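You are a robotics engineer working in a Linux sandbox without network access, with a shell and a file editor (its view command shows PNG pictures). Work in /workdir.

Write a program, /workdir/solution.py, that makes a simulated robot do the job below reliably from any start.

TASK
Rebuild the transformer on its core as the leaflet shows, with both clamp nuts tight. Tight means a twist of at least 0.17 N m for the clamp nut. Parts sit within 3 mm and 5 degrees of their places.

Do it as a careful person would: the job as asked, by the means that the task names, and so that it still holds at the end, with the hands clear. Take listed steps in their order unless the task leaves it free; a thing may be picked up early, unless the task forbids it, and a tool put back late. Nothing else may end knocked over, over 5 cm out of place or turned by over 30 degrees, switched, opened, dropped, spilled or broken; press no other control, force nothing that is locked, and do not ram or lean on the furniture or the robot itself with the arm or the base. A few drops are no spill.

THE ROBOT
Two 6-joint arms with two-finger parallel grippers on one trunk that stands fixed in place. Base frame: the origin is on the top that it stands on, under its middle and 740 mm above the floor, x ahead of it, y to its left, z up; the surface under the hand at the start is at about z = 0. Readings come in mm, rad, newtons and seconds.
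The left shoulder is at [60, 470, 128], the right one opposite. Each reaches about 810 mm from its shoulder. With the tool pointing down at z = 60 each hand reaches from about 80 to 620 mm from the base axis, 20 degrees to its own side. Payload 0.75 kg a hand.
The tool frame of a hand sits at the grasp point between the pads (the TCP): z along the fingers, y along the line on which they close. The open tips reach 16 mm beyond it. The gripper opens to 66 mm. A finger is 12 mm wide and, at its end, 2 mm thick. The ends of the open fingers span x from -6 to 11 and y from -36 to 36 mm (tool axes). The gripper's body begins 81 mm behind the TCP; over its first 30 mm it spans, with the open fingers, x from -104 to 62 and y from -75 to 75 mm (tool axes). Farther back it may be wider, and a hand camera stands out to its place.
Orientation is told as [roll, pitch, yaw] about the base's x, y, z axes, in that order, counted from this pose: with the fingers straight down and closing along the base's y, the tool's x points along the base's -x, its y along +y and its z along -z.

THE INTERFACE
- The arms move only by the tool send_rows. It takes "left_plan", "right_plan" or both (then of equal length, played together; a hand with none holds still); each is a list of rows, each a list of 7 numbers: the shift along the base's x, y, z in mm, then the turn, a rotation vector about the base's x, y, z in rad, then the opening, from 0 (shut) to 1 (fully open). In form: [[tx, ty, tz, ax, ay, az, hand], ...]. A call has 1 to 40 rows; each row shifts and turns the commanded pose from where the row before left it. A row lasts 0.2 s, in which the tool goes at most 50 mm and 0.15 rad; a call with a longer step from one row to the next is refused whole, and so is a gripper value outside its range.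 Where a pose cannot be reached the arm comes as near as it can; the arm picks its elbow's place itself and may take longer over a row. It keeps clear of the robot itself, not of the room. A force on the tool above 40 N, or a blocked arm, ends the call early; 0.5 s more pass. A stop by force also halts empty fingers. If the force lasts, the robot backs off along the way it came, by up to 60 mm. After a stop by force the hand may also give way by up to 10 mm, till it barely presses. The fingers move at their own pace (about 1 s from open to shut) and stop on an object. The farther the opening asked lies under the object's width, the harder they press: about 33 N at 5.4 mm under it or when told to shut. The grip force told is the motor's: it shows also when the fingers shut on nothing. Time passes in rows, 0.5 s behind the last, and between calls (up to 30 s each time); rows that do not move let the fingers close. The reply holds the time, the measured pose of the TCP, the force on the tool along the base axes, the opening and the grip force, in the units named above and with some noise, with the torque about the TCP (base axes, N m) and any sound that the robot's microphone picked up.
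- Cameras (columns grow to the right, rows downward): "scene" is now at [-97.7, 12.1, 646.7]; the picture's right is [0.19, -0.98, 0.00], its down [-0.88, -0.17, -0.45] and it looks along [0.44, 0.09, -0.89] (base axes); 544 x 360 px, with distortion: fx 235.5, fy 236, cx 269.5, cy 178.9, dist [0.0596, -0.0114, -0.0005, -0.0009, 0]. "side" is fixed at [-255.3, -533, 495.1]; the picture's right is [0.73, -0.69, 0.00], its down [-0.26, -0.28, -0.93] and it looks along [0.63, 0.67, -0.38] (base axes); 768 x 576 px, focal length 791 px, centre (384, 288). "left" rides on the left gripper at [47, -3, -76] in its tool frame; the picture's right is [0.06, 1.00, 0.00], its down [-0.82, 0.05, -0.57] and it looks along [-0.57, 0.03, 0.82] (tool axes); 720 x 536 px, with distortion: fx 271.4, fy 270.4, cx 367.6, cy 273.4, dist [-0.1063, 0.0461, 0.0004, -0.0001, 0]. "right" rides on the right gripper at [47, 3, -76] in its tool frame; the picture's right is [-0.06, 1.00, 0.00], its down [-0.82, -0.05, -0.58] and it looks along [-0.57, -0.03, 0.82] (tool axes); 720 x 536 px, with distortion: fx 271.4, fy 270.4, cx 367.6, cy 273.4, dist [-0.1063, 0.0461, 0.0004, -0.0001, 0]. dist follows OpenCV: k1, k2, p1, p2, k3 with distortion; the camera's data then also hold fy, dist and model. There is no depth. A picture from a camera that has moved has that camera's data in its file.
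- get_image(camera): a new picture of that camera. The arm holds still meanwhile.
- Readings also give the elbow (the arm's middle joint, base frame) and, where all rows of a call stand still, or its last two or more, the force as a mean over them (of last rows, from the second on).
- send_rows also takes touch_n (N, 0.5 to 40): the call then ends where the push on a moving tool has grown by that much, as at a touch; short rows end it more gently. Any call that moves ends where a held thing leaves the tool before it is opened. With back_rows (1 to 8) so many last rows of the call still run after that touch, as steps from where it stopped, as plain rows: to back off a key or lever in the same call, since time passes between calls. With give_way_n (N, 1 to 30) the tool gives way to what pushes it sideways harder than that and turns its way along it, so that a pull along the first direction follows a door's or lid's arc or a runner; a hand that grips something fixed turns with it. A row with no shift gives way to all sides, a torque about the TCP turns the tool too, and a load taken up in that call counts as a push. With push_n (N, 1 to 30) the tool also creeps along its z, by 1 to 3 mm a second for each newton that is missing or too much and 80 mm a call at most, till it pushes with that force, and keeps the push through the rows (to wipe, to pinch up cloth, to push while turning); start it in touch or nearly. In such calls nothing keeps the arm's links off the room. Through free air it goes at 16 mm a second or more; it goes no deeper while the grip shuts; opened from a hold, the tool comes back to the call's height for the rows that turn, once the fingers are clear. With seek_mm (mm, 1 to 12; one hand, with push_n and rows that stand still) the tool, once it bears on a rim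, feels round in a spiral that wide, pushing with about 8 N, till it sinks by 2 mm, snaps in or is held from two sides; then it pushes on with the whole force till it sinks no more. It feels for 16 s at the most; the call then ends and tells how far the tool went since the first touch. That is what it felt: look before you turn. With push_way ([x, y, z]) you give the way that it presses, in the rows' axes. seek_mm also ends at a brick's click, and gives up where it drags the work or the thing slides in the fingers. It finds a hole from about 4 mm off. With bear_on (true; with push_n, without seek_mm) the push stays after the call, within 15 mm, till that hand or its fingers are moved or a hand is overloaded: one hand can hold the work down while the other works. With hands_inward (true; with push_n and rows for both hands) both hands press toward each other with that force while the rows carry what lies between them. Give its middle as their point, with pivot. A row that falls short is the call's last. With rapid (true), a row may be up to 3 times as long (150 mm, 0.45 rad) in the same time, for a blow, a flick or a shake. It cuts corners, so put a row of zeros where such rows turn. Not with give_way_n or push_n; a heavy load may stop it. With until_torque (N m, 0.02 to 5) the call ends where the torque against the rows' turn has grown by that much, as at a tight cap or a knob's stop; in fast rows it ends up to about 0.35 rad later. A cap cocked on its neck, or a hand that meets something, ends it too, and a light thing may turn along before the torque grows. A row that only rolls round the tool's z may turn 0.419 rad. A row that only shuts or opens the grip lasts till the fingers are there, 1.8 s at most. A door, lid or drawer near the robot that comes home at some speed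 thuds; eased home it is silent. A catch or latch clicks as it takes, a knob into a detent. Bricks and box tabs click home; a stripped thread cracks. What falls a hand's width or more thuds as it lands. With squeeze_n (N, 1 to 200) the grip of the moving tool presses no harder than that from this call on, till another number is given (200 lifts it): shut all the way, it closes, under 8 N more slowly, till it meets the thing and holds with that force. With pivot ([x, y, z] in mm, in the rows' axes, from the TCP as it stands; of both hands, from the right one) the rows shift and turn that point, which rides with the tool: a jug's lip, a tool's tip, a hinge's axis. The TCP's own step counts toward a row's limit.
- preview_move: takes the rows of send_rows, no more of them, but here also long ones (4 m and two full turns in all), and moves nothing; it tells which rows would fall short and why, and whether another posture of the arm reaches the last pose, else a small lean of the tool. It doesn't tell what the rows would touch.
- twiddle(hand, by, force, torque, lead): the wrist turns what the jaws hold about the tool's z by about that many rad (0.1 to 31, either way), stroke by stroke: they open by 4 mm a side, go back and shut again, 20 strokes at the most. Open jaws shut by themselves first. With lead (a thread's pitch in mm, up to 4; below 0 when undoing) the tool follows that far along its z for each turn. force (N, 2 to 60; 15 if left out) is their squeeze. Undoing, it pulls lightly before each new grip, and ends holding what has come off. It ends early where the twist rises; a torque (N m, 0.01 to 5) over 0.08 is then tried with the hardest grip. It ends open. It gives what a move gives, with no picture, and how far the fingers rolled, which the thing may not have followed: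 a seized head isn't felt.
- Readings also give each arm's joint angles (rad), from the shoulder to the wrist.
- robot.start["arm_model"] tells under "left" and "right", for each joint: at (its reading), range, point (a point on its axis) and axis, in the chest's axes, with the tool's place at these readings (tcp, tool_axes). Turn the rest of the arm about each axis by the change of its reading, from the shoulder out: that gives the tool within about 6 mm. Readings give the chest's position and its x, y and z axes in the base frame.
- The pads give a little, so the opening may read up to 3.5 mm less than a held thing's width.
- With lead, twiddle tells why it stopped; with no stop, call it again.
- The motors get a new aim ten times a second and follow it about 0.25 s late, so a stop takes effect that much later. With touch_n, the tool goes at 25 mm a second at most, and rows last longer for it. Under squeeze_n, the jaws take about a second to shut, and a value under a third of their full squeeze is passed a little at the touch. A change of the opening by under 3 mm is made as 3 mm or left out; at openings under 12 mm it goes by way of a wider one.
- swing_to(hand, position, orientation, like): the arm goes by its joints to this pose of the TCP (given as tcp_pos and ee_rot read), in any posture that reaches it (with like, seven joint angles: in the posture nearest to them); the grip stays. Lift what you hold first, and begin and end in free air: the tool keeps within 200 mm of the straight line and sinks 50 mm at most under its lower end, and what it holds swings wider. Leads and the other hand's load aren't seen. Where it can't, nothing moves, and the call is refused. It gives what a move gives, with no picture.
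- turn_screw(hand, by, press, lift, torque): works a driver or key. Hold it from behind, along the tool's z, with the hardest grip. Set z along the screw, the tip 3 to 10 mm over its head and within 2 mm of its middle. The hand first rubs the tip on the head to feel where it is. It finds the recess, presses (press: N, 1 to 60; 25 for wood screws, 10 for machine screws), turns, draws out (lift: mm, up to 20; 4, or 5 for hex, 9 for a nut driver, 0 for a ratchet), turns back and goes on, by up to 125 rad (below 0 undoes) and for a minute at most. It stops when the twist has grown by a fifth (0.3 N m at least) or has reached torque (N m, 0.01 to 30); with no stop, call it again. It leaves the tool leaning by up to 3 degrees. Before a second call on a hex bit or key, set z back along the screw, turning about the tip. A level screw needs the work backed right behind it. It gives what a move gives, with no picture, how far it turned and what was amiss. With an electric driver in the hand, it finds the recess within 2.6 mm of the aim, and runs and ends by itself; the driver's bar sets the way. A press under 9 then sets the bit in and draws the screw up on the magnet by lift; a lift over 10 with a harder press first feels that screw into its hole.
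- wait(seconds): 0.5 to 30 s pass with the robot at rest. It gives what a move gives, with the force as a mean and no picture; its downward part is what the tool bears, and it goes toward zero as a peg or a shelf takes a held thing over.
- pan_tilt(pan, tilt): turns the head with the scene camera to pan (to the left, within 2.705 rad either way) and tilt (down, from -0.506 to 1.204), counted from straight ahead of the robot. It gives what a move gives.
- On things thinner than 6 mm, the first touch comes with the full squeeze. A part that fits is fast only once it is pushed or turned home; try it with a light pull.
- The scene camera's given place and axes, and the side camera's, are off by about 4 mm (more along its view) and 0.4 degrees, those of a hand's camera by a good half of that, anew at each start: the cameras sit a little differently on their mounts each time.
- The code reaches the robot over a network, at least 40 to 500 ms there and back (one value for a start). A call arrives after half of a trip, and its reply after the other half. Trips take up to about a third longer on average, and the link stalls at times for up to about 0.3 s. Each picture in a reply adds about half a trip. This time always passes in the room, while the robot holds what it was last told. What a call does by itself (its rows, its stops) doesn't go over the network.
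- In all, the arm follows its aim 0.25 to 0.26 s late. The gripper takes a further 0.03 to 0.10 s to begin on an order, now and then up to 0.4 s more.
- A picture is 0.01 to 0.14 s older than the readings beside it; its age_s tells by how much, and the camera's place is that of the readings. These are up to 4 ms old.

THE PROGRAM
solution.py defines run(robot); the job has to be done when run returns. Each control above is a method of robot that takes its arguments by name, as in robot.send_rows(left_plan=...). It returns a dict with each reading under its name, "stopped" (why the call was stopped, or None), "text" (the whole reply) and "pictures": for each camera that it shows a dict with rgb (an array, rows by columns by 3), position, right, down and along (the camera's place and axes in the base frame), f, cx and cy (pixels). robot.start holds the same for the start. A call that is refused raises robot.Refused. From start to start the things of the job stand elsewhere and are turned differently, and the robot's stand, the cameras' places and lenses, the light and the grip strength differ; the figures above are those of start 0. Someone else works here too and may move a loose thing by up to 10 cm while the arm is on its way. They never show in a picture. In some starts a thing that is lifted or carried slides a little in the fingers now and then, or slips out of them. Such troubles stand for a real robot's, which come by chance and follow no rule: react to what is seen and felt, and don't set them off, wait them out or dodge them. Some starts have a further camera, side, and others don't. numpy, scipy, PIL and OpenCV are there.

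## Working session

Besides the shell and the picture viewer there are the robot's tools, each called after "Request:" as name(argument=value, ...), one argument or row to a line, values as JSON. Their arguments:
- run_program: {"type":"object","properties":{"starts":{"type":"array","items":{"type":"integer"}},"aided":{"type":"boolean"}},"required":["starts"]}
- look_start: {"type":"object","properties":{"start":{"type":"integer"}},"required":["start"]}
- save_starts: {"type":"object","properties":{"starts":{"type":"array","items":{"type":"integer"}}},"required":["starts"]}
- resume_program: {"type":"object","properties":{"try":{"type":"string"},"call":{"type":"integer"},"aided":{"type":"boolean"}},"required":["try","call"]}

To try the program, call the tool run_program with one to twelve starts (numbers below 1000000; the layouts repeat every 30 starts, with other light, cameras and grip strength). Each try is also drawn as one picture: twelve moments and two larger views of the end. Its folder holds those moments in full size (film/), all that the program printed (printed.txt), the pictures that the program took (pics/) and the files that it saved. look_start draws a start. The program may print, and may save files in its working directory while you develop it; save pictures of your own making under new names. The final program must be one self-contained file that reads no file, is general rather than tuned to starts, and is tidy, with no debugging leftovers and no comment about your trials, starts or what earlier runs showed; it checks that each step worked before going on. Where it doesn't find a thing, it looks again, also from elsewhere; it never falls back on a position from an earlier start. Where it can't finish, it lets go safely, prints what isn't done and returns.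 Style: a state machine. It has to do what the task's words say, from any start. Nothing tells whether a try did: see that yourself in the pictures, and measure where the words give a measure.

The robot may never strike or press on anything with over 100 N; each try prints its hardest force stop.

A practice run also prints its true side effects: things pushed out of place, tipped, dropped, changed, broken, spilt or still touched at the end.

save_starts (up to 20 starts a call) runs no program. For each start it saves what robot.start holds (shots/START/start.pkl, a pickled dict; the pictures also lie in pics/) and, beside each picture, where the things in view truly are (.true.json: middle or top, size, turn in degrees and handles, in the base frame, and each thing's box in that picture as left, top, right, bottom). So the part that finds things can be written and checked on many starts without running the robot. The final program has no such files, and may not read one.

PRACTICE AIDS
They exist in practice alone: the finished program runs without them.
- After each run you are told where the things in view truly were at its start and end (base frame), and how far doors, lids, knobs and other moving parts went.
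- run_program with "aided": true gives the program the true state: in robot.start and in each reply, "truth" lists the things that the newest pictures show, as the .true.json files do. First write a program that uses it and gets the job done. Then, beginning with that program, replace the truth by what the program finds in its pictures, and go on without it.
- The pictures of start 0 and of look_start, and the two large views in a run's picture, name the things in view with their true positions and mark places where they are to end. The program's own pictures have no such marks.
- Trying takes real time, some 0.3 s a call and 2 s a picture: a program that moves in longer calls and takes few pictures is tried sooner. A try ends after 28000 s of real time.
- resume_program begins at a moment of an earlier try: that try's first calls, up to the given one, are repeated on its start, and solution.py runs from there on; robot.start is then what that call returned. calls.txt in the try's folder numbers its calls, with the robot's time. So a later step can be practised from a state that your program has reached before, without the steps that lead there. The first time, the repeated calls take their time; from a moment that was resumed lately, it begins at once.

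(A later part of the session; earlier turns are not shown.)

```bash
cd /workdir && cat src/g_plan.py
```

```text
# ---------------------------------------------------------------- planning

# A part's place on the core: x along the core, z of its underside, and the z at which it begins to go on.
Seat = namedtuple("Seat", "kind x z entry")
SEATS = (Seat("bare winding", 0, 22.7, 70.7), Seat("shunt", -24, 41.7, 70.7), Seat("shunt", 24, 41.7, 70.7),
         Seat("taped winding", 0, 50.7, 70.7), Seat("yoke", 0, 70.7, 70.7), Seat("clamp bar", 0, 86.7, STUD_TOP),
         Seat("nut", -STUD_X, 96.7, STUD_TOP), Seat("nut", STUD_X, 96.7, STUD_TOP))

# Where the fingers can take each kind: x, y, height of their tips, yaw, width, cost.
# A part is fitted with a hold that costs nothing; the others only serve to bring it nearer.
WINDING_HOLDS = [(0, 0, 6, 0, 58, 0), (0, 23, 6, 0, 12, 1), (0, -23, 6, 0, 12, 1),
                 (24, 0, 6, QUARTER, 14, 1), (-24, 0, 6, QUARTER, 14, 1)]
HOLDS = {
    "core": [(0, 0, 28, 0, 32, 0)],
    "bare winding": WINDING_HOLDS,
    "taped winding": WINDING_HOLDS,
    "yoke": [(0, 0, 4, 0, 32, 0), (14, 0, 4, 0, 32, 2), (-14, 0, 4, 0, 32, 2)],
    "clamp bar": [(0, 0, 2.5, 0, 24, 0), (18, 0, 2.5, 0, 24, 2), (-18, 0, 2.5, 0, 24, 2)],
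    "shunt": [(0, 0, 2.5, 0, 40, 0), (0, 0, 2.5, QUARTER, 14, 0.1)],
    "nut": [(0, 0, 3, yaw, 23.6, 0) for yaw in np.arange(6) * math.pi / 6],
    "yoke on edge": [(0, 0, 19, 0, 16, 0)],
    "clamp bar on edge": [(0, 0, 13, 0, 10, 0)],
    "shunt on edge": [(0, 0, 7, QUARTER, 9, 0)],
    "nut upside down": [(0, 0, 2.5, yaw, 23.6, 0) for yaw in np.arange(6) * math.pi / 6],
    "nut on edge": [(-3.5, 0, 4, 0, 23.6, 0)],
}
# Turns that set a fallen part right. A block is tipped till it falls flat; a nut is turned by a quarter at a time.
TURNS = {
    "yoke on edge": [(0.75, 0, 0), (-0.75, 0, 0)],
    "clamp bar on edge": [(0.7, 0, 0), (-0.7, 0, 0)],
    "shunt on edge": [(0, 0.87, 0), (0, -0.87, 0)],
    "nut upside down": [QUARTER * np.array([math.sin(a), -math.cos(a), 0]) for a in np.arange(12) * math.pi / 6],
    "nut on edge": [(0, QUARTER, 0)],
}
PAD = np.array([0, 0, 13.0])                # the middle of the pads in the tool's frame
TIP = 17.7
GRIP_POINT = np.array([0.8, 0, TIP])        # between the fingertips, near the axis that the wrist rolls about
WEIGHTS = {"bare winding": 3.0, "taped winding": 3.0, "yoke": 3.8, "clamp bar": 3.0}
NEAR_RADIUS, FAR_RADIUS = 290, 528          # the ring round a shoulder in which parts are fitted best
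MOST_MISFIT = 17                            # how far outside that ring they still can be
RELAY_COST = 2.5

Grasp = namedtuple("Grasp", "pose width opening cost fitting")
# One trip of a thing: to its seat (target in the core's frame), or, with no seat, to a target on the table.
Trip = namedtuple("Trip", "cost arm thing grasp target seat sliding", defaults=(None, False))


@lru_cache(maxsize=None)
def grasps(lie):
    """Tool poses in a thing's frame, upright and leaned about the line on which the fingers close."""
    found = []
    for x, y, tip, yaw, width, cost in HOLDS[lie]:
        for half in (0, math.pi):
            for lean in (0, 12, -12, 24, -24, 36, -36, 46, -46):
                contact = tool_pose((x, y, tip + TIP - PAD[2] + abs(lean) / 15), yaw + half)
                G = contact @ pose(axes=rotation((0, rad(lean), 0))) @ pose(-PAD)
                opening = min(66, round(width) + (14 if width < 20 else 18))
                found.append(Grasp(G, width, opening, cost + (lean / 22) ** 2, cost == 0 and lean == 0))
    return sorted(found, key=lambda grasp: grasp.cost)


def fitting_grasps(kind):
    return [grasp for grasp in grasps(kind) if grasp.fitting]


def effort(arm, T, opening, cloud, weight, rise=12, margin=10):
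    """What it costs to work at a tool pose, coming from above; infinite if the hand can't get there."""
    strain = arm.strain(shifted(T, rise * UP), weight)
    if strain == math.inf or hand_shape(0).lowest(T) < 0.5:
        return math.inf
    gap = min(hand_shape(opening).clearance(arm.within_reach(shifted(T, z * UP)), cloud) for z in (0, 35, 70, 110))
    return math.inf if gap < 1.5 else strain + 4 * max(0, 1 - gap / margin) ** 2


def cheapest(options):
    """The option whose first entry is lowest, or None if there is no finite one."""
    return min((option for option in options if option[0] < math.inf), key=lambda option: option[0], default=None)


class Planner:
    """Chooses arms, grasps and the places where one arm leaves a part for the other."""

    def __init__(self, world):
        self.world = world

    def takes(self, thing, arms=None, choice=None, lifting=True):
        """(cost, arm, grasp) for each way to take a thing where it lies, cheapest first."""
        ways, cloud, weight = [], self.world.obstacles([thing]), lifting * WEIGHTS.get(thing.kind, 0)
        for arm in arms or self.world.arms:
            for grasp in choice or grasps(thing.lie):
                if sum(cost < grasp.cost for cost, way, _ in ways if way is arm) >= 4:
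                    break
                cost = effort(arm, thing.pose @ grasp.pose, grasp.opening, cloud, weight)
                ways.append((grasp.cost + cost, arm, grasp))
        return sorted((way for way in ways if way[0] < math.inf), key=lambda way: way[0])

    def fitting(self, arm, G, opening, seat, cloud):
        """(cost, pose on the core) for the best way round to seat a part that is held with the tool at G."""
        yaws = np.arange(8) * math.pi / 4 if seat.kind == "nut" else (0, math.pi)
        targets = [flat_pose(seat.x, 0, yaw, seat.z) for yaw in yaws]
        return cheapest((3 * effort(arm, self.world.core.pose @ target @ G, opening, cloud, WEIGHTS.get(seat.kind, 0),
                                    seat.entry - seat.z + 10, 3), target) for target in targets)

    def next_trip(self, seat):
        """The trip that brings a part straight to this seat, or else nearer to the arm that can seat it."""
        world, trips = self.world, []
        parts = [part for part in world.parts if part.kind == seat.kind and part.found and not part.seat]
        parts = [part for part in parts if part.carrier] or parts
        if any(part.lie != part.kind for part in parts):
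            return self.turn_trip(next(part for part in parts if part.lie != part.kind))
        upright = fitting_grasps(seat.kind)
        cloud = world.obstacles()
        fits = [(self.fitting(arm, upright[0].pose, upright[0].opening, seat, cloud), arm) for arm in world.arms]
        fits = {arm: fit[0] for fit, arm in fits if fit}
        for part in parts if fits else ():
            for cost, arm, grasp in self.takes(part, list(fits), upright):
                trips.append(Trip(cost + fits[arm], arm, part, grasp, None, seat))
        builder = min(fits, key=fits.get, default=None)
        if builder and all(trip.cost > RELAY_COST + fits[builder] for trip in trips):
            relays = (self.relay(part, builder) or self.slide_trip(part) for part in parts)
            trips += [trip._replace(cost=trip.cost + RELAY_COST + fits[builder]) for trip in relays if trip]
        return cheapest(trips)

    def nut_trip(self, nut):
        """The trip to a nut that is on its stud but not yet tight."""
        takes = self.takes(nut, choice=fitting_grasps("nut"))
        return cheapest(Trip(cost, arm, nut, grasp, flat_pose(nut.seat.x, 0, 0, nut.seat.z), nut.seat)
                        for cost, arm, grasp in takes)

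    def free_spots(self, part, cloud, arms):
        """(cost, pose) for the best places to put a part down where these arms reach it with ease."""
        spots = GRID[56:-56:8, 40:-80:8].reshape(-1, 2)
        room = cKDTree(cloud[:, :2]).query(spots)[0] - abs(part.shape.corners()[:, 1]).max()
        costs = (np.maximum(70 - room, 0) / 45) ** 2 + norm(spots - part.pose[:2, 3], axis=1) / 3000
        for arm in arms:
            costs += (np.maximum(abs(norm(spots - arm.chain.shoulder[:2], axis=1) - 420) - 80, 0) / 70) ** 2
        return [(costs[k], flat_pose(*spots[k], yaw)) for k in np.argsort(costs)[:40]
                for yaw in np.arange(12) * math.pi / 6]

    def relay(self, part, taker, reserved=(), takes=None, retakes=None):
        """A trip to a free place on the table where the taker can pick the part up."""
        cloud, weight = np.vstack([self.world.obstacles([part]), *reserved]), WEIGHTS.get(part.kind, 0)
        work = lambda arm, T, grasp: effort(arm, T @ grasp.pose, grasp.opening, cloud, weight, margin=20)
        best = None
        for cost, arm, grasp in (takes or self.takes(part))[:4]:
            for more, T in self.free_spots(part, cloud, (arm, taker)):
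                if best and best.cost < cost + more + 0.3:
                    break
                total = cost + more + work(arm, T, grasp)
                if total < math.inf and part.shape.clearance(T, cloud) > 14:
                    total += min(work(taker, T, retake) for retake in (retakes or fitting_grasps(part.lie))[:4])
                    best = cheapest([Trip(total, arm, part, grasp, T), *([best] if best else [])])
        return best

    def turn_trip(self, part):
        """The trip that turns a fallen part toward its right side, or first brings it to where that can be done."""
        cloud, weight, best = self.world.obstacles([part]), WEIGHTS.get(part.kind, 0), None
        for tilt in map(part.shape.tipped, TURNS[part.lie]):
            choice = [grasp for grasp in grasps(part.lie) if (tilt @ grasp.pose)[2, 2] < -0.63]
            for cost, arm, grasp in self.takes(part, choice=choice)[:4]:
                for more, T in self.free_spots(part, cloud, [arm]):
                    if best and best.cost < cost + more + 0.3:
                        break
                    total = cost + more + effort(arm, T @ tilt @ grasp.pose, grasp.opening, cloud, weight, margin=25)
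                    if total < math.inf and part.shape.clearance(T @ tilt, cloud) > 35:
                        best = cheapest([Trip(total, arm, part, grasp, T @ tilt), *([best] if best else [])])
        relays = (self.relay(part, arm, retakes=choice) for arm in self.world.arms)
        return best or cheapest(filter(None, relays)) or self.slide_trip(part)

    def misfit(self, thing, poses):
        """For poses of a thing, how far its middle, or the worst of the core's studs, is outside the arms' rings."""
        places = [(x, 0, 0) for x in ((-STUD_X, 0, STUD_X) if thing.kind == "core" else (0,))]
        points = np.array([apply(T, places)[:, :2] for T in poses])
        radii = np.array([norm(points - arm.chain.shoulder[:2], axis=2) for arm in self.world.arms])
        return np.maximum(radii - FAR_RADIUS, NEAR_RADIUS - radii).min(0).max(1)

    def slide_trip(self, thing):
        """The trip that drags a heavy thing to where the arms can work on it, or first clears its way."""
        world, start = self.world, thing.pose
        shifts = np.arange(-160, 161, 8)
        steps = np.stack(np.meshgrid(shifts, shifts, (0, 0.2, -0.2, 0.4, -0.4)), -1).reshape(-1, 3)
        moved = lambda step: stepped(start, np.array([*step[:2], 0, 0, 0, step[2]]))
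        misfit = self.misfit(thing, [moved(step) for step in steps])
        rank = (norm(steps[:, :2], axis=1) / 45) ** 2 + 2 * abs(steps[:, 2]) + (np.maximum(misfit, 0) / 8) ** 2
        rank[(misfit > MOST_MISFIT / 2) | (norm(steps[:, :2], axis=1) < 10)] = math.inf
        cloud, takes = world.obstacles([thing]), self.takes(thing, lifting=False)
        movable = [part for part in world.parts if part.found and not part.carrier and part is not thing]
        fixed = cKDTree(world.obstacles([thing, *movable, *world.riders(thing)]))
        best = None
        for k in np.argsort(rank)[:300]:
            if best and best[0] < rank[k]:
                break
            swept = np.vstack([apply(moved(steps[k] * share), thing.shape.cloud)
                               for share in np.linspace(0, 1.15, 7)[1:]])
            if fixed.query(swept, distance_upper_bound=10)[0].min() < 10:
                continue
            blocking = [part for part in movable if part.shape.clearance(part.pose, swept) < 8]
            for cost, arm, grasp in takes[:4]:
                cost += rank[k] + 4 * len(blocking) + max(
                    effort(arm, moved(steps[k] * share) @ grasp.pose, grasp.opening, cloud, 0) for share in (0.5, 1))
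                trip = Trip(cost, arm, thing, grasp, moved(steps[k]), sliding=True)
                best = cheapest([(cost, trip, blocking, swept), *([best] if best else [])])
        if best is None:
            return None
        _, trip, blocking, swept = best
        return self.relay(blocking[0], trip.arm, [swept]) if blocking else trip
```

```bash
cd /workdir && cat src/h_job.py
```

```text
# ---------------------------------------------------------------- the job

class State(Enum):
    SURVEY = auto()
    SEARCH = auto()
    PLAN = auto()
    CALIBRATE = auto()
    IDENTIFY = auto()
    TAKE = auto()
    SLIDE = auto()
    SET_DOWN = auto()
    CARRY = auto()
    ALIGN = auto()
    INSERT = auto()
    RUN_NUT = auto()
    TIGHTEN = auto()
    CHECK = auto()
    RECOVER = auto()
    FINISH = auto()
    END = auto()


TAKEN_ERRORS = (1.5, 0.8, 2, 1, 2.5, 1)     # of a part's place in the fingers: before it has been seen there,
KEPT_ERRORS = (0.4, 0.4, 2, 0.5, 1.5, 0.5)  # since then,
SLID_ERRORS = (4, 0.8, 5, 1, 7, 1)          # and if it has slid
SEATED_ERRORS = (1.5, 1.5, 1.2, 1, 1, 1.5)
ON_STUD_ERRORS = (0.5, 0.5, 3, 0, 0, 0)
SEARCH_PLACES = [(420, 100), (420, -100), (450, 280), (450, -280), (200, 130), (200, -130), (600, 100), (600, -100),
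                 (280, 400), (280, -400)]
ENTRY_OFFSETS = [(0, 0), (0, 0), (1, 0), (-1, 0), (0, 1), (0, -1), (0, 0)]
MOST_TROUBLES = 25
MOST_NUT_TRIES = 4
ROLL_LIMIT, PITCH = 2.8, 1.0
PRESSED_FROM, PRESSED_TO = rad(72), rad(17)     # the closing line's angles to the bar with both fingertips on it
BAR_PUSH, PRESSED_TURN = 18, rad(95)
SNUG_TWIST, TIGHT_TWIST, WRIST_FRICTION = 0.145, 0.17, 0.01


def top_of(thing):
    return LEG_TOP if thing.kind == "core" else thing.shape.height


class Job:
    """The state machine: each state is a method that gives the next state."""

    def __init__(self, robot):
        self.world = World(robot)
        self.planner = Planner(self.world)
        self.state = State.SURVEY
        self.trip = None
        self.core_seen = None               # the core's pose as the working arm last had it
        self.troubles = 0
        self.misses = 0                     # times that the part in hand has not gone on
        self.searched = 0                   # places looked at for what is missing

    def run(self):
        while self.state is not State.END:
            self.advance()
        self.report()

    def advance(self):
        try:
            self.state = getattr(self, self.state.name.lower())()
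        except (Trouble, self.world.robot.Refused) as trouble:
            print(f"{self.state.name}: {trouble}")
            self.troubles += 1
            self.state = State.RECOVER if self.troubles < MOST_TROUBLES + 5 else State.END

    def open_seats(self):
        return [seat for seat in SEATS if all(part.seat != seat for part in self.world.parts)]

    def nuts_on(self):
        return [nut for nut in self.world.nuts if nut.seat]

    # ------------------------------------------------------------ ways through the air

    def travel(self, arm, goal):
        """Up, across and down to a pose, by the lowest way that keeps clear of everything."""
        load = self.world.load(arm)
        cloud, hand = self.world.obstacles([load]), hand_shape(round(max(arm.opening, 66 * arm.grip)))

        def gap(T):
            if not load:
                return hand.clearance(T, cloud)
            held = T @ load.riding
            return min(hand.clearance(T, cloud), load.shape.clearance(held, cloud), load.shape.lowest(held))

        here, routes = arm.tool, []
        levels = ((65, 0), (110, 0), (165, 0), (205, 0), (205, 0.25), (240, 0.25))
        for z, inward in levels[2 if self.world.missing() else 0:]:
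            up, over = (arm.within_reach(at_height(T, max(z, T[2, 3]))) for T in (here, goal))
            drawn = [shifted(T, inward * (arm.chain.shoulder - T[:3, 3]) * (1, 1, 0)) for T in (up, over)]
            corners = [up, *drawn, over] if inward else [up, over]
            routes.append((-min(gap(T) for a, b in zip(corners, corners[1:]) for T in arm.line(a, b, 20)), corners))
            if routes[-1][0] < -20:
                break
        corners = cheapest(routes)[1]
        corners = [T for T, end in zip(corners, [here, *[None] * (len(corners) - 2), goal])
                   if end is None or abs(T[2, 3] - end[2, 3]) > 3]
        arm.move(*corners, goal)
        if norm(arm.tool[:3, 3] - goal[:3, 3]) > 50:
            raise Trouble(f"the {arm.side} hand doesn't get there")

    def make_room(self, arm):
        """Park all arms but this one."""
        for other in self.world.arms:
            goal = tool_pose((330, 0.96 * other.chain.shoulder[1], 230), 0)
            if other is not arm and norm(other.tool[:3, 3] - goal[:3, 3]) > 40:
                self.travel(other, goal)

    def look_from(self, arm, point, back, z, turn=0.0):
        """Take the hand, turned away from the line to its shoulder, to where it sees a point from so far back."""
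        centre = arm.chain.shoulder[:2]
        yaw = math.atan2(*(point[:2] - centre)[::-1]) + turn
        way = point[:2] - back * np.array([math.cos(yaw), math.sin(yaw)]) - centre
        arm.grip = 1.0
        self.make_room(arm)
        goal = tool_pose((*centre + unit(way) * np.clip(norm(way), 220, 525), z), yaw)
        cloud = self.world.obstacles()
        while hand_shape(66).clearance(arm.within_reach(goal), cloud) < 15 and goal[2, 3] < 240:
            goal = shifted(goal, 15 * UP)
        self.travel(arm, goal)
        return arm.view()

    def nearest_arm(self, point):
        return min(self.world.arms, key=lambda arm: norm(point[:2] - arm.chain.shoulder[:2]))

    # ------------------------------------------------------------ finding and planning

    def survey(self):
        self.make_room(None)
        self.world.survey_from_head()
        return State.PLAN

    def search(self):
        """Look for what is missing with a hand's camera: where it was last, on the core, then all over the table."""
        world = self.world
        places = [world.missing()[0].pose[:2, 3], world.core.pose[:2, 3], *np.array(SEARCH_PLACES)]
        if self.searched >= len(places):
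            return State.FINISH
        place = places[self.searched]
        arm = self.nearest_arm(place)
        view = self.look_from(arm, place, 70, 200)
        if self.searched == 1 and world.core.found:
            self.search_seat(arm, view)
        world.survey_from_hand(arm, view)
        self.searched += 1
        return State.PLAN

    def search_seat(self, arm, view):
        """A missing part may have dropped into the seat that it was meant for."""
        seat = self.open_seats()[0]
        part = next((thing for thing in self.world.missing() if thing.kind == seat.kind), None)
        if part:
            self.locate(arm, self.world.core, view=view)
            errors = (3, 3, (seat.entry - seat.z) / 4 + 2, 4, 4, 0 if part.kind == "nut" else 5)
            T, part.lie = self.core_seen @ flat_pose(seat.x, 0, 0, seat.z), part.kind
            seen = self.world.sight_near(arm, view, part, T, freedoms(T, errors), 0.5)
            if seen is not None:
                part.carrier, part.riding = self.world.core, inverse(self.core_seen) @ seen
                part.found, part.fallen = True, False
                self.judge(part, seat)

    def plan(self):
        world, planner, seats = self.world, self.planner, self.open_seats()
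        missing = [thing.kind for thing in world.missing()]
        slack = [nut for nut in sorted(self.nuts_on(), key=lambda nut: (not nut.is_high, nut.tries))
                 if (nut.is_high if seats else not nut.tight) and nut.tries < MOST_NUT_TRIES]
        self.misses, self.searched = 0, self.searched if missing else 0
        if self.trip and world.load(self.trip.arm):
            arm, part, grasp = self.trip[1:4]
            self.trip = planner.relay(part, arm, takes=[(0, arm, grasp)]) or self.trip._replace(seat=None, target=None)
            return State.FINISH if self.trip.target is None or self.troubles > MOST_TROUBLES else State.SET_DOWN
        if self.troubles >= MOST_TROUBLES or not (seats or slack):
            return State.FINISH
        if missing and (self.searched < 6 or "core" in missing or seats[0].kind in missing):
            return State.SEARCH
        if not all(arm.calibrated for arm in world.arms):
            return State.CALIBRATE
        if any(part.found and part.fallen for part in world.parts):
            return State.IDENTIFY
        misplaced = planner.misfit(world.core, [world.core.pose])[0] > MOST_MISFIT
        self.trip = planner.slide_trip(world.core) if misplaced else None
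        self.trip = self.trip or (planner.nut_trip(slack[0]) if slack else planner.next_trip(seats[0]))
        return State.TAKE if self.trip else State.FINISH

    def calibrate(self):
        """Look at a large thing with the wrist turned this way and that, to learn an arm's errors."""
        world = self.world
        arm = [arm for arm in world.arms if not arm.calibrated][-1]
        marks = [thing for thing in world.loose() if thing.found and thing.kind not in ("shunt", "nut")]
        marks.sort(key=lambda t: max(norm((t.pose[:3, 3] - arm.chain.shoulder)[:2]), 500) - 170 * (t is world.core))
        good = 0
        for back, z, turn in ((50, 180, 0), (30, 165, 1.5), (30, 165, -1.5), (130, 165, 0)):
            view = self.look_from(arm, marks[0].pose[:3, 3], back, z, turn)
            near = [mark for mark in marks if norm(mark.pose[:2, 3] - arm.tool[:2, 3]) < 200][:2]
            good += any([world.sight(arm, view, mark) is not None for mark in near])
        if good < 3:
            marks[0].lose()
            raise Trouble(f"the {marks[0].kind} isn't where it was")
        arm.calibrated = True
        return State.PLAN

    def identify(self):
        """See from three sides which way up a part has fallen."""
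        part = next(part for part in self.world.parts if part.found and part.fallen)
        arm, place, guesses = self.nearest_arm(part.pose[:3, 3]), part.pose[:3, 3], None
        for back, turn in ((0, 0), (35, 1.4), (35, -1.4)):
            guesses = self.world.weigh_lies(arm, self.look_from(arm, place, back, 75, turn), part, guesses)
            place = guesses[0][2][:3, 3]
        merit, lie, T = guesses[0]
        if merit < 3 * GOOD_FIT[part.kind]:
            part.lose(fallen=True)
            raise Trouble(f"the {part.kind} can't be made out")
        part.lay((*T[:2, 3], yaw_of(T)), (1.5, 1.5, 0.04), arm.index, arm.camera_twists)
        part.lie, part.fallen, part.inspected = lie, False, True
        return State.PLAN

    # ------------------------------------------------------------ taking and bringing nearer

    def locate(self, arm, thing, errors=SEATED_ERRORS, view=None):
        """A close look at a thing that rests on the table or on the core."""
        world, view = self.world, view or arm.view()
        if thing is world.core:
            seen = self.core_seen = world.sight_core(arm, view)
        elif thing.carrier:
            expected = self.locate(arm, world.core, view=view) @ thing.riding
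            seen = world.sight_near(arm, view, thing, expected, freedoms(expected, errors))
            if seen is not None:
                thing.riding = inverse(self.core_seen) @ seen
        else:
            seen = world.sight(arm, view, thing)
        if seen is None:
            thing.lose()
            raise Trouble(f"the {thing.kind} isn't where it was")
        return seen

    def pinch(self, arm, thing, goal, point, tolerance):
        """Bring the open fingers to their goal round a thing, and shut them."""
        arm.nudge(goal, point, tolerance, 1.1)
        if norm(apply(goal, point) - apply(arm.tool, point)) > 4 or not arm.close(self.trip.grasp.width):
            if not thing.carrier:
                thing.lose(fallen=True)
            raise Trouble(f"the fingers don't get hold of the {thing.kind}")

    def take(self):
        _, arm, thing, grasp, _, seat, sliding = self.trip
        self.make_room(arm)
        planned = thing.pose
        above = top_of(thing) - apply(grasp.pose, (0, 0, TIP))[2]
        over = lambda T, z: shifted(T @ grasp.pose, z * UP)
        arm.grip = grasp.opening / 66
        self.travel(arm, over(planned, above + 50))
        first = self.locate(arm, thing)
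        change = difference(first, planned)
        was_inspected, thing.inspected = thing.inspected, True
        if not was_inspected and (norm(change[:2]) > 6 or abs(change[5]) > 0.2):
            return State.PLAN
        arm.move(over(first, above + 10))
        seen = self.locate(arm, thing)
        if norm(difference(seen, first)[:2]) > 3.5:
            thing.stir(10)
            raise Trouble(f"the {thing.kind} has moved")
        for _ in range(3):
            arm.move(over(seen, above + 4))
            if norm(apply(arm.tool, PAD)[:2] - apply(over(seen, 0), PAD)[:2]) < 2:
                break
        arm.move(over(seen, 3))
        thing.stir()
        self.pinch(arm, thing, over(seen, 0), PAD, 0.6 if seat else 1.2)
        thing.doubts = 0
        if sliding:
            return State.SLIDE
        thing.carrier, thing.riding, thing.inspected = arm, inverse(grasp.pose), False
        if thing.seat:
            return State.RUN_NUT
        return State.CARRY if seat else State.SET_DOWN

    def leave(self, arm, thing, T):
        """Let go of a thing that stands on the table at about this pose. A tipped one falls over."""
        arm.relax()
        thing.lay((*T[:2, 3], yaw_of(T)), (2.5, 2.5, 0.05), arm.index[:6], arm.camera_twists[:6])
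        thing.inspected = True
        if T[2, 2] < 0.9:
            arm.open(self.trip.grasp.width + 7)
            arm.move(arm.tool @ pose((0, 0, -30)), pace=8)
            thing.lose(fallen=True)
        else:
            arm.open(self.trip.grasp.opening)
        arm.move(shifted(arm.tool, (top_of(thing) + 15) * UP))

    def slide(self):
        """Drag a thing that is too heavy to be lifted where it stands."""
        arm, thing, grasp, target = self.trip[1:5]
        goal = at_height(target @ grasp.pose, arm.tool[2, 3])
        thing.found = False
        for _ in range(10):
            error = difference(goal, arm.tool)
            if norm(error[:2]) < 5 and abs(error[5]) < 0.07:
                break
            arm.move(goal, pace=8)
        self.leave(arm, thing, arm.tool @ inverse(grasp.pose))
        self.locate(arm, thing)
        return State.PLAN

    def set_down(self):
        arm, part, target = self.trip.arm, self.trip.thing, self.trip.target
        over = lambda z: shifted(target, z * UP) @ inverse(part.riding)
        height = lambda: part.shape.lowest(part.pose)
        self.travel(arm, over(30))
        self.look_in_hand(arm, arm.view())
        arm.move(over(12))
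        arm.move(over(2))
        arm.sink(lambda: height() + 1.5)
        if height() > 6:
            self.look_in_hand(arm, arm.view())
        if height() > 6:
            raise Trouble(f"the {part.kind} doesn't get down to the table")
        self.leave(arm, part, part.pose)
        return State.PLAN if part.found else State.SURVEY

    # ------------------------------------------------------------ fitting

    def look_in_hand(self, arm, view):
        """See how the part sits in the fingers. It has slid only if that fits clearly better, and never upward."""
        part = self.world.load(arm)
        fit, slid = (self.world.fit_near(arm, view, part, part.pose, freedoms(arm.tool @ pose(PAD), errors))
                     for errors in (KEPT_ERRORS if part.inspected else TAKEN_ERRORS, SLID_ERRORS))
        if slid.score > max(fit.score + 0.1, 0.55) and slid.pose[2, 3] < part.pose[2, 3] + 1:
            fit = slid
        if fit.score > 0.45:
            part.riding, part.inspected = inverse(arm.tool) @ fit.pose, True

    def look_at_work(self, arm):
        """The core and the part in the hand, from one picture."""
        view = arm.view()
        self.locate(arm, self.world.core, view=view)
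        self.look_in_hand(arm, view)

    def on_core(self, part):
        return inverse(self.core_seen) @ part.pose

    def over_seat(self, z):
        """The tool's pose that holds the part in line with its seat, with its underside at this height."""
        return self.core_seen @ at_height(self.trip.target, z) @ inverse(self.trip.thing.riding)

    def carry(self):
        _, arm, part, grasp, _, seat, _ = self.trip
        fitting = self.planner.fitting(arm, inverse(part.riding), grasp.opening, seat, self.world.obstacles([part]))
        if not fitting:
            raise Trouble(f"the {part.kind} can't be brought over its seat")
        self.trip = self.trip._replace(target=fitting[1])
        self.core_seen = self.world.core.pose
        self.travel(arm, self.over_seat(max(seat.entry + 26, STUD_TOP + 14)))
        self.look_at_work(arm)
        arm.move(self.over_seat(seat.entry + 14))
        return State.ALIGN

    def centre(self, tolerance, offset=(0, 0)):
        """Bring the part in line with its seat, at whatever height it is."""
        arm, part = self.trip.arm, self.trip.thing
        goal = shifted(self.over_seat(self.on_core(part)[2, 3]), self.core_seen[:3, :2] @ offset)
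        arm.nudge(goal, part.riding[:3, 3], tolerance, math.inf, 8)

    def align(self):
        arm, part, seat = self.trip.arm, self.trip.thing, self.trip.seat
        self.look_at_work(arm)
        arm.move(self.over_seat(seat.entry + 7))
        arm.nudge(self.over_seat(seat.entry + 4), part.riding[:3, 3], 0.6)
        self.look_at_work(arm)
        return State.INSERT

    def insert(self):
        arm, part, seat = self.trip.arm, self.trip.thing, self.trip.seat
        height = lambda: self.on_core(part)[2, 3]
        self.world.core.stir()
        arm.sink(lambda: height() - max(seat.entry - 3.5, seat.z + 0.3),
                 lambda: height() > seat.entry + 0.8 and self.centre(0.4, ENTRY_OFFSETS[self.misses]))
        if part.kind == "nut":
            self.look_at_work(arm)
            if self.judge(part, seat):
                part.gap = THREAD_LENGTH
                return State.RUN_NUT
        if part.kind == "nut" or height() > max(seat.entry - 2.5, seat.z + 2):
            self.misses += 1
            if self.misses == len(ENTRY_OFFSETS):
                raise Trouble(f"the {part.kind} doesn't go on")
            print(f"the {part.kind} rests on the rim")
            arm.relax()
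            arm.move(shifted(arm.tool, (seat.entry + 9 - height()) * UP))
            return State.ALIGN
        for _ in range(10):
            if height() < seat.z + 2:
                break
            arm.move(self.over_seat(max(height() - 10, seat.z)))
        arm.sink(lambda: height() - seat.z - 0.3)
        if height() > seat.z + 3:
            self.look_at_work(arm)
        if height() > seat.z + 3:
            raise Trouble(f"the {part.kind} sticks {height() - seat.z:.0f} mm over its seat")
        arm.relax()
        if part.kind in ("shunt", "yoke"):
            self.centre(0.6)
        return self.let_go(self.trip.target)

    def let_go(self, riding):
        arm, part, grasp = self.trip[1:4]
        part.carrier, part.riding = self.world.core, riding
        self.world.core.stir()
        arm.open(grasp.opening)
        arm.move(at_height(arm.tool, riding[2, 3] + TIP + 45))
        return State.CHECK

    def judge(self, part, seat):
        """Count a part as seated if it lies well within what is allowed; a nut has only to be on its stud."""
        T = part.riding if part.carrier is self.world.core else self.on_core(part)
        offset, height, turn = norm(T[:2, 3] - (seat.x, 0)), T[2, 3] - seat.z, wrap(yaw_of(T), math.pi)
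        if part.kind == "nut":
            seated = offset < 1.5 and T[2, 3] < STUD_TOP - 1.2
        else:
            seated = offset < 2.1 and abs(height) < 2.4 and math.hypot(turn, lean_of(T)) < rad(4)
        part.seat = seat if seated else None
        if seated and part.carrier is self.world.core:
            part.riding = flat_pose(*T[:2, 3], yaw_of(T), T[2, 3] if part.kind == "nut" else seat.z)
        return seated

    def check(self):
        """See that the part lies in its seat; one that doesn't will be taken up again."""
        arm, part, seat = self.trip.arm, self.trip.thing, self.trip.seat
        if part.seat:
            self.locate_nut(arm, part)
            part.tight &= not part.is_high
        else:
            self.locate(arm, part)
        if not self.judge(part, seat):
            raise Trouble(f"the {part.kind} doesn't lie in its seat")
        return State.PLAN

    # ------------------------------------------------------------ the nuts

    def locate_nut(self, arm, nut):
        """The turns tell a nut's height better than the camera does, unless it hasn't followed them."""
        nut.carrier, nut.riding = self.world.core, nut.on_stud
        seen = self.locate(arm, nut, ON_STUD_ERRORS)
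        rise = nut.riding[2, 3] - nut.on_stud[2, 3]
        nut.gap += rise - np.clip(rise, -1.6, 1.6)
        return seen

    def regrip(self, arm, nut, roll, tips):
        """Let go of the nut, roll the wrist above it, and take it again with the fingertips so far over the bar."""
        def around(T, z):
            upright = tool_pose((0, 0, 0), yaw_of(arm.tool @ pose(axes=DOWN)))
            return shifted(upright, T[:3, 3] + z * UP - apply(upright, GRIP_POINT))

        rolled = arm.rolled + roll
        arm.relax()
        self.world.core.stir(2)
        arm.open(44)
        arm.move(around(self.core_seen @ nut.on_stud, 18))
        arm.roll(rolled - arm.rolled)
        seen = self.locate_nut(arm, nut)
        arm.move(around(seen, tips + 2.5))
        self.pinch(arm, nut, around(seen, tips), GRIP_POINT, 0.5)
        nut.carrier, nut.riding = arm, inverse(arm.tool) @ seen

    def run_nut(self):
        """Turn the nut down stroke by stroke till just short of the bar, which one nut alone would cock."""
        arm, nut = self.trip.arm, self.trip.thing
        nut.tries += 1
        for _ in range(12):
            left, room, start = (nut.gap - 0.2) * 2 * math.pi / PITCH, ROLL_LIMIT - arm.rolled, arm.rolled
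            stopped = min(room, left) > 0.1 and arm.roll(min(room, left), until_torque=0.1)
            nut.gap -= (arm.rolled - start) * PITCH / (2 * math.pi)
            if nut.gap < 2 and (stopped or left < room):
                arm.relax()
                alone = any(other.is_high for other in self.world.nuts if other is not nut)
                return self.let_go(nut.on_stud) if alone else State.TIGHTEN
            self.regrip(arm, nut, -ROLL_LIMIT - arm.rolled, 3.3)
        raise Trouble("the nut doesn't run down")

    def is_centred(self, arm, nut):
        """Where the pads slip on a nut, the hand wanders off its middle."""
        return abs(apply(inverse(arm.tool), (self.core_seen @ nut.on_stud)[:3, 3])[0] - GRIP_POINT[0]) < 2.5

    def turn_to(self, arm, nut, twist):
        """Turn the nut on in short strokes till it has resisted three of them with this twist."""
        resisted = 0
        for stroke in range(50):
            if stroke == 0 or arm.rolled > ROLL_LIMIT - 0.2 or not self.is_centred(arm, nut):
                self.regrip(arm, nut, -1.5 - arm.rolled, 3.3)
            arm.roll(0.2, pace=0.1, rest=4)
            resisted += arm.twist - WRIST_FRICTION > twist
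            if resisted == 3:
                return
        raise Trouble(f"the nut doesn't hold {twist} N m")

    def turn_pressed(self, arm, nut):
        """Turn the nut on while the fingertips hold the bar down and so take the load off it. Gives the angle."""
        closing = yaw_of(inverse(self.core_seen) @ arm.tool) + QUARTER
        self.regrip(arm, nut, wrap(closing - PRESSED_FROM + arm.rolled, QUARTER) - arm.rolled, 0.8)
        arm.press(BAR_PUSH)
        start = arm.rolled
        for _ in range(5):
            if self.is_centred(arm, nut):
                arm.roll((PRESSED_FROM - PRESSED_TO) / 5, pace=0.1, rest=3)
        return arm.rolled - start

    def tighten(self):
        """A weak grip barely gives the twist that is asked for, so some pressed strokes add to it."""
        arm, nut = self.trip.arm, self.trip.thing
        self.turn_to(arm, nut, SNUG_TWIST)
        turned = 0
        for _ in range(4):
            if turned < PRESSED_TURN:
                turned += self.turn_pressed(arm, nut)
        self.turn_to(arm, nut, TIGHT_TWIST)
        nut.tight, nut.gap = True, 0.0
        arm.relax()
        return self.let_go(nut.on_stud)

    # ------------------------------------------------------------ troubles and the end

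    def recover(self):
        """Take the hands straight up. A part that is still held goes along, but for a nut on its stud."""
        for arm in self.world.arms:
            part = self.world.load(arm)
            if part and part.seat:
                part.carrier, part.riding = self.world.core, part.on_stud
            elif part and not arm.width:
                part.lose(fallen=True)
            if arm.tool[2, 3] < 170:
                arm.relax()
                if not self.world.load(arm):
                    arm.open(min(66, max(arm.opening + 6, self.trip.grasp.opening if self.trip else 0)))
                arm.move(at_height(arm.tool, 190))
        self.world.core.stir()
        return State.SURVEY

    def finish(self):
        """Lower whatever is still held till it rests, let go, and take the hands clear."""
        for arm in self.world.arms:
            part = self.world.load(arm)
            if part:
                with suppress(Trouble):
                    arm.sink(lambda: part.shape.lowest(part.pose) + 1.5)
                self.leave(arm, part, part.pose)
        self.make_room(None)
        return State.END

    def report(self):
        undone = [f"the {seat.kind} isn't fitted" for seat in self.open_seats()]
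        undone += ["a nut isn't tight" for nut in self.nuts_on() if not nut.tight]
        print("Not done: " + "; ".join(undone) if undone else "Done: all parts are seated and both nuts are tight.")


def run(robot):
    Job(robot).run()
```

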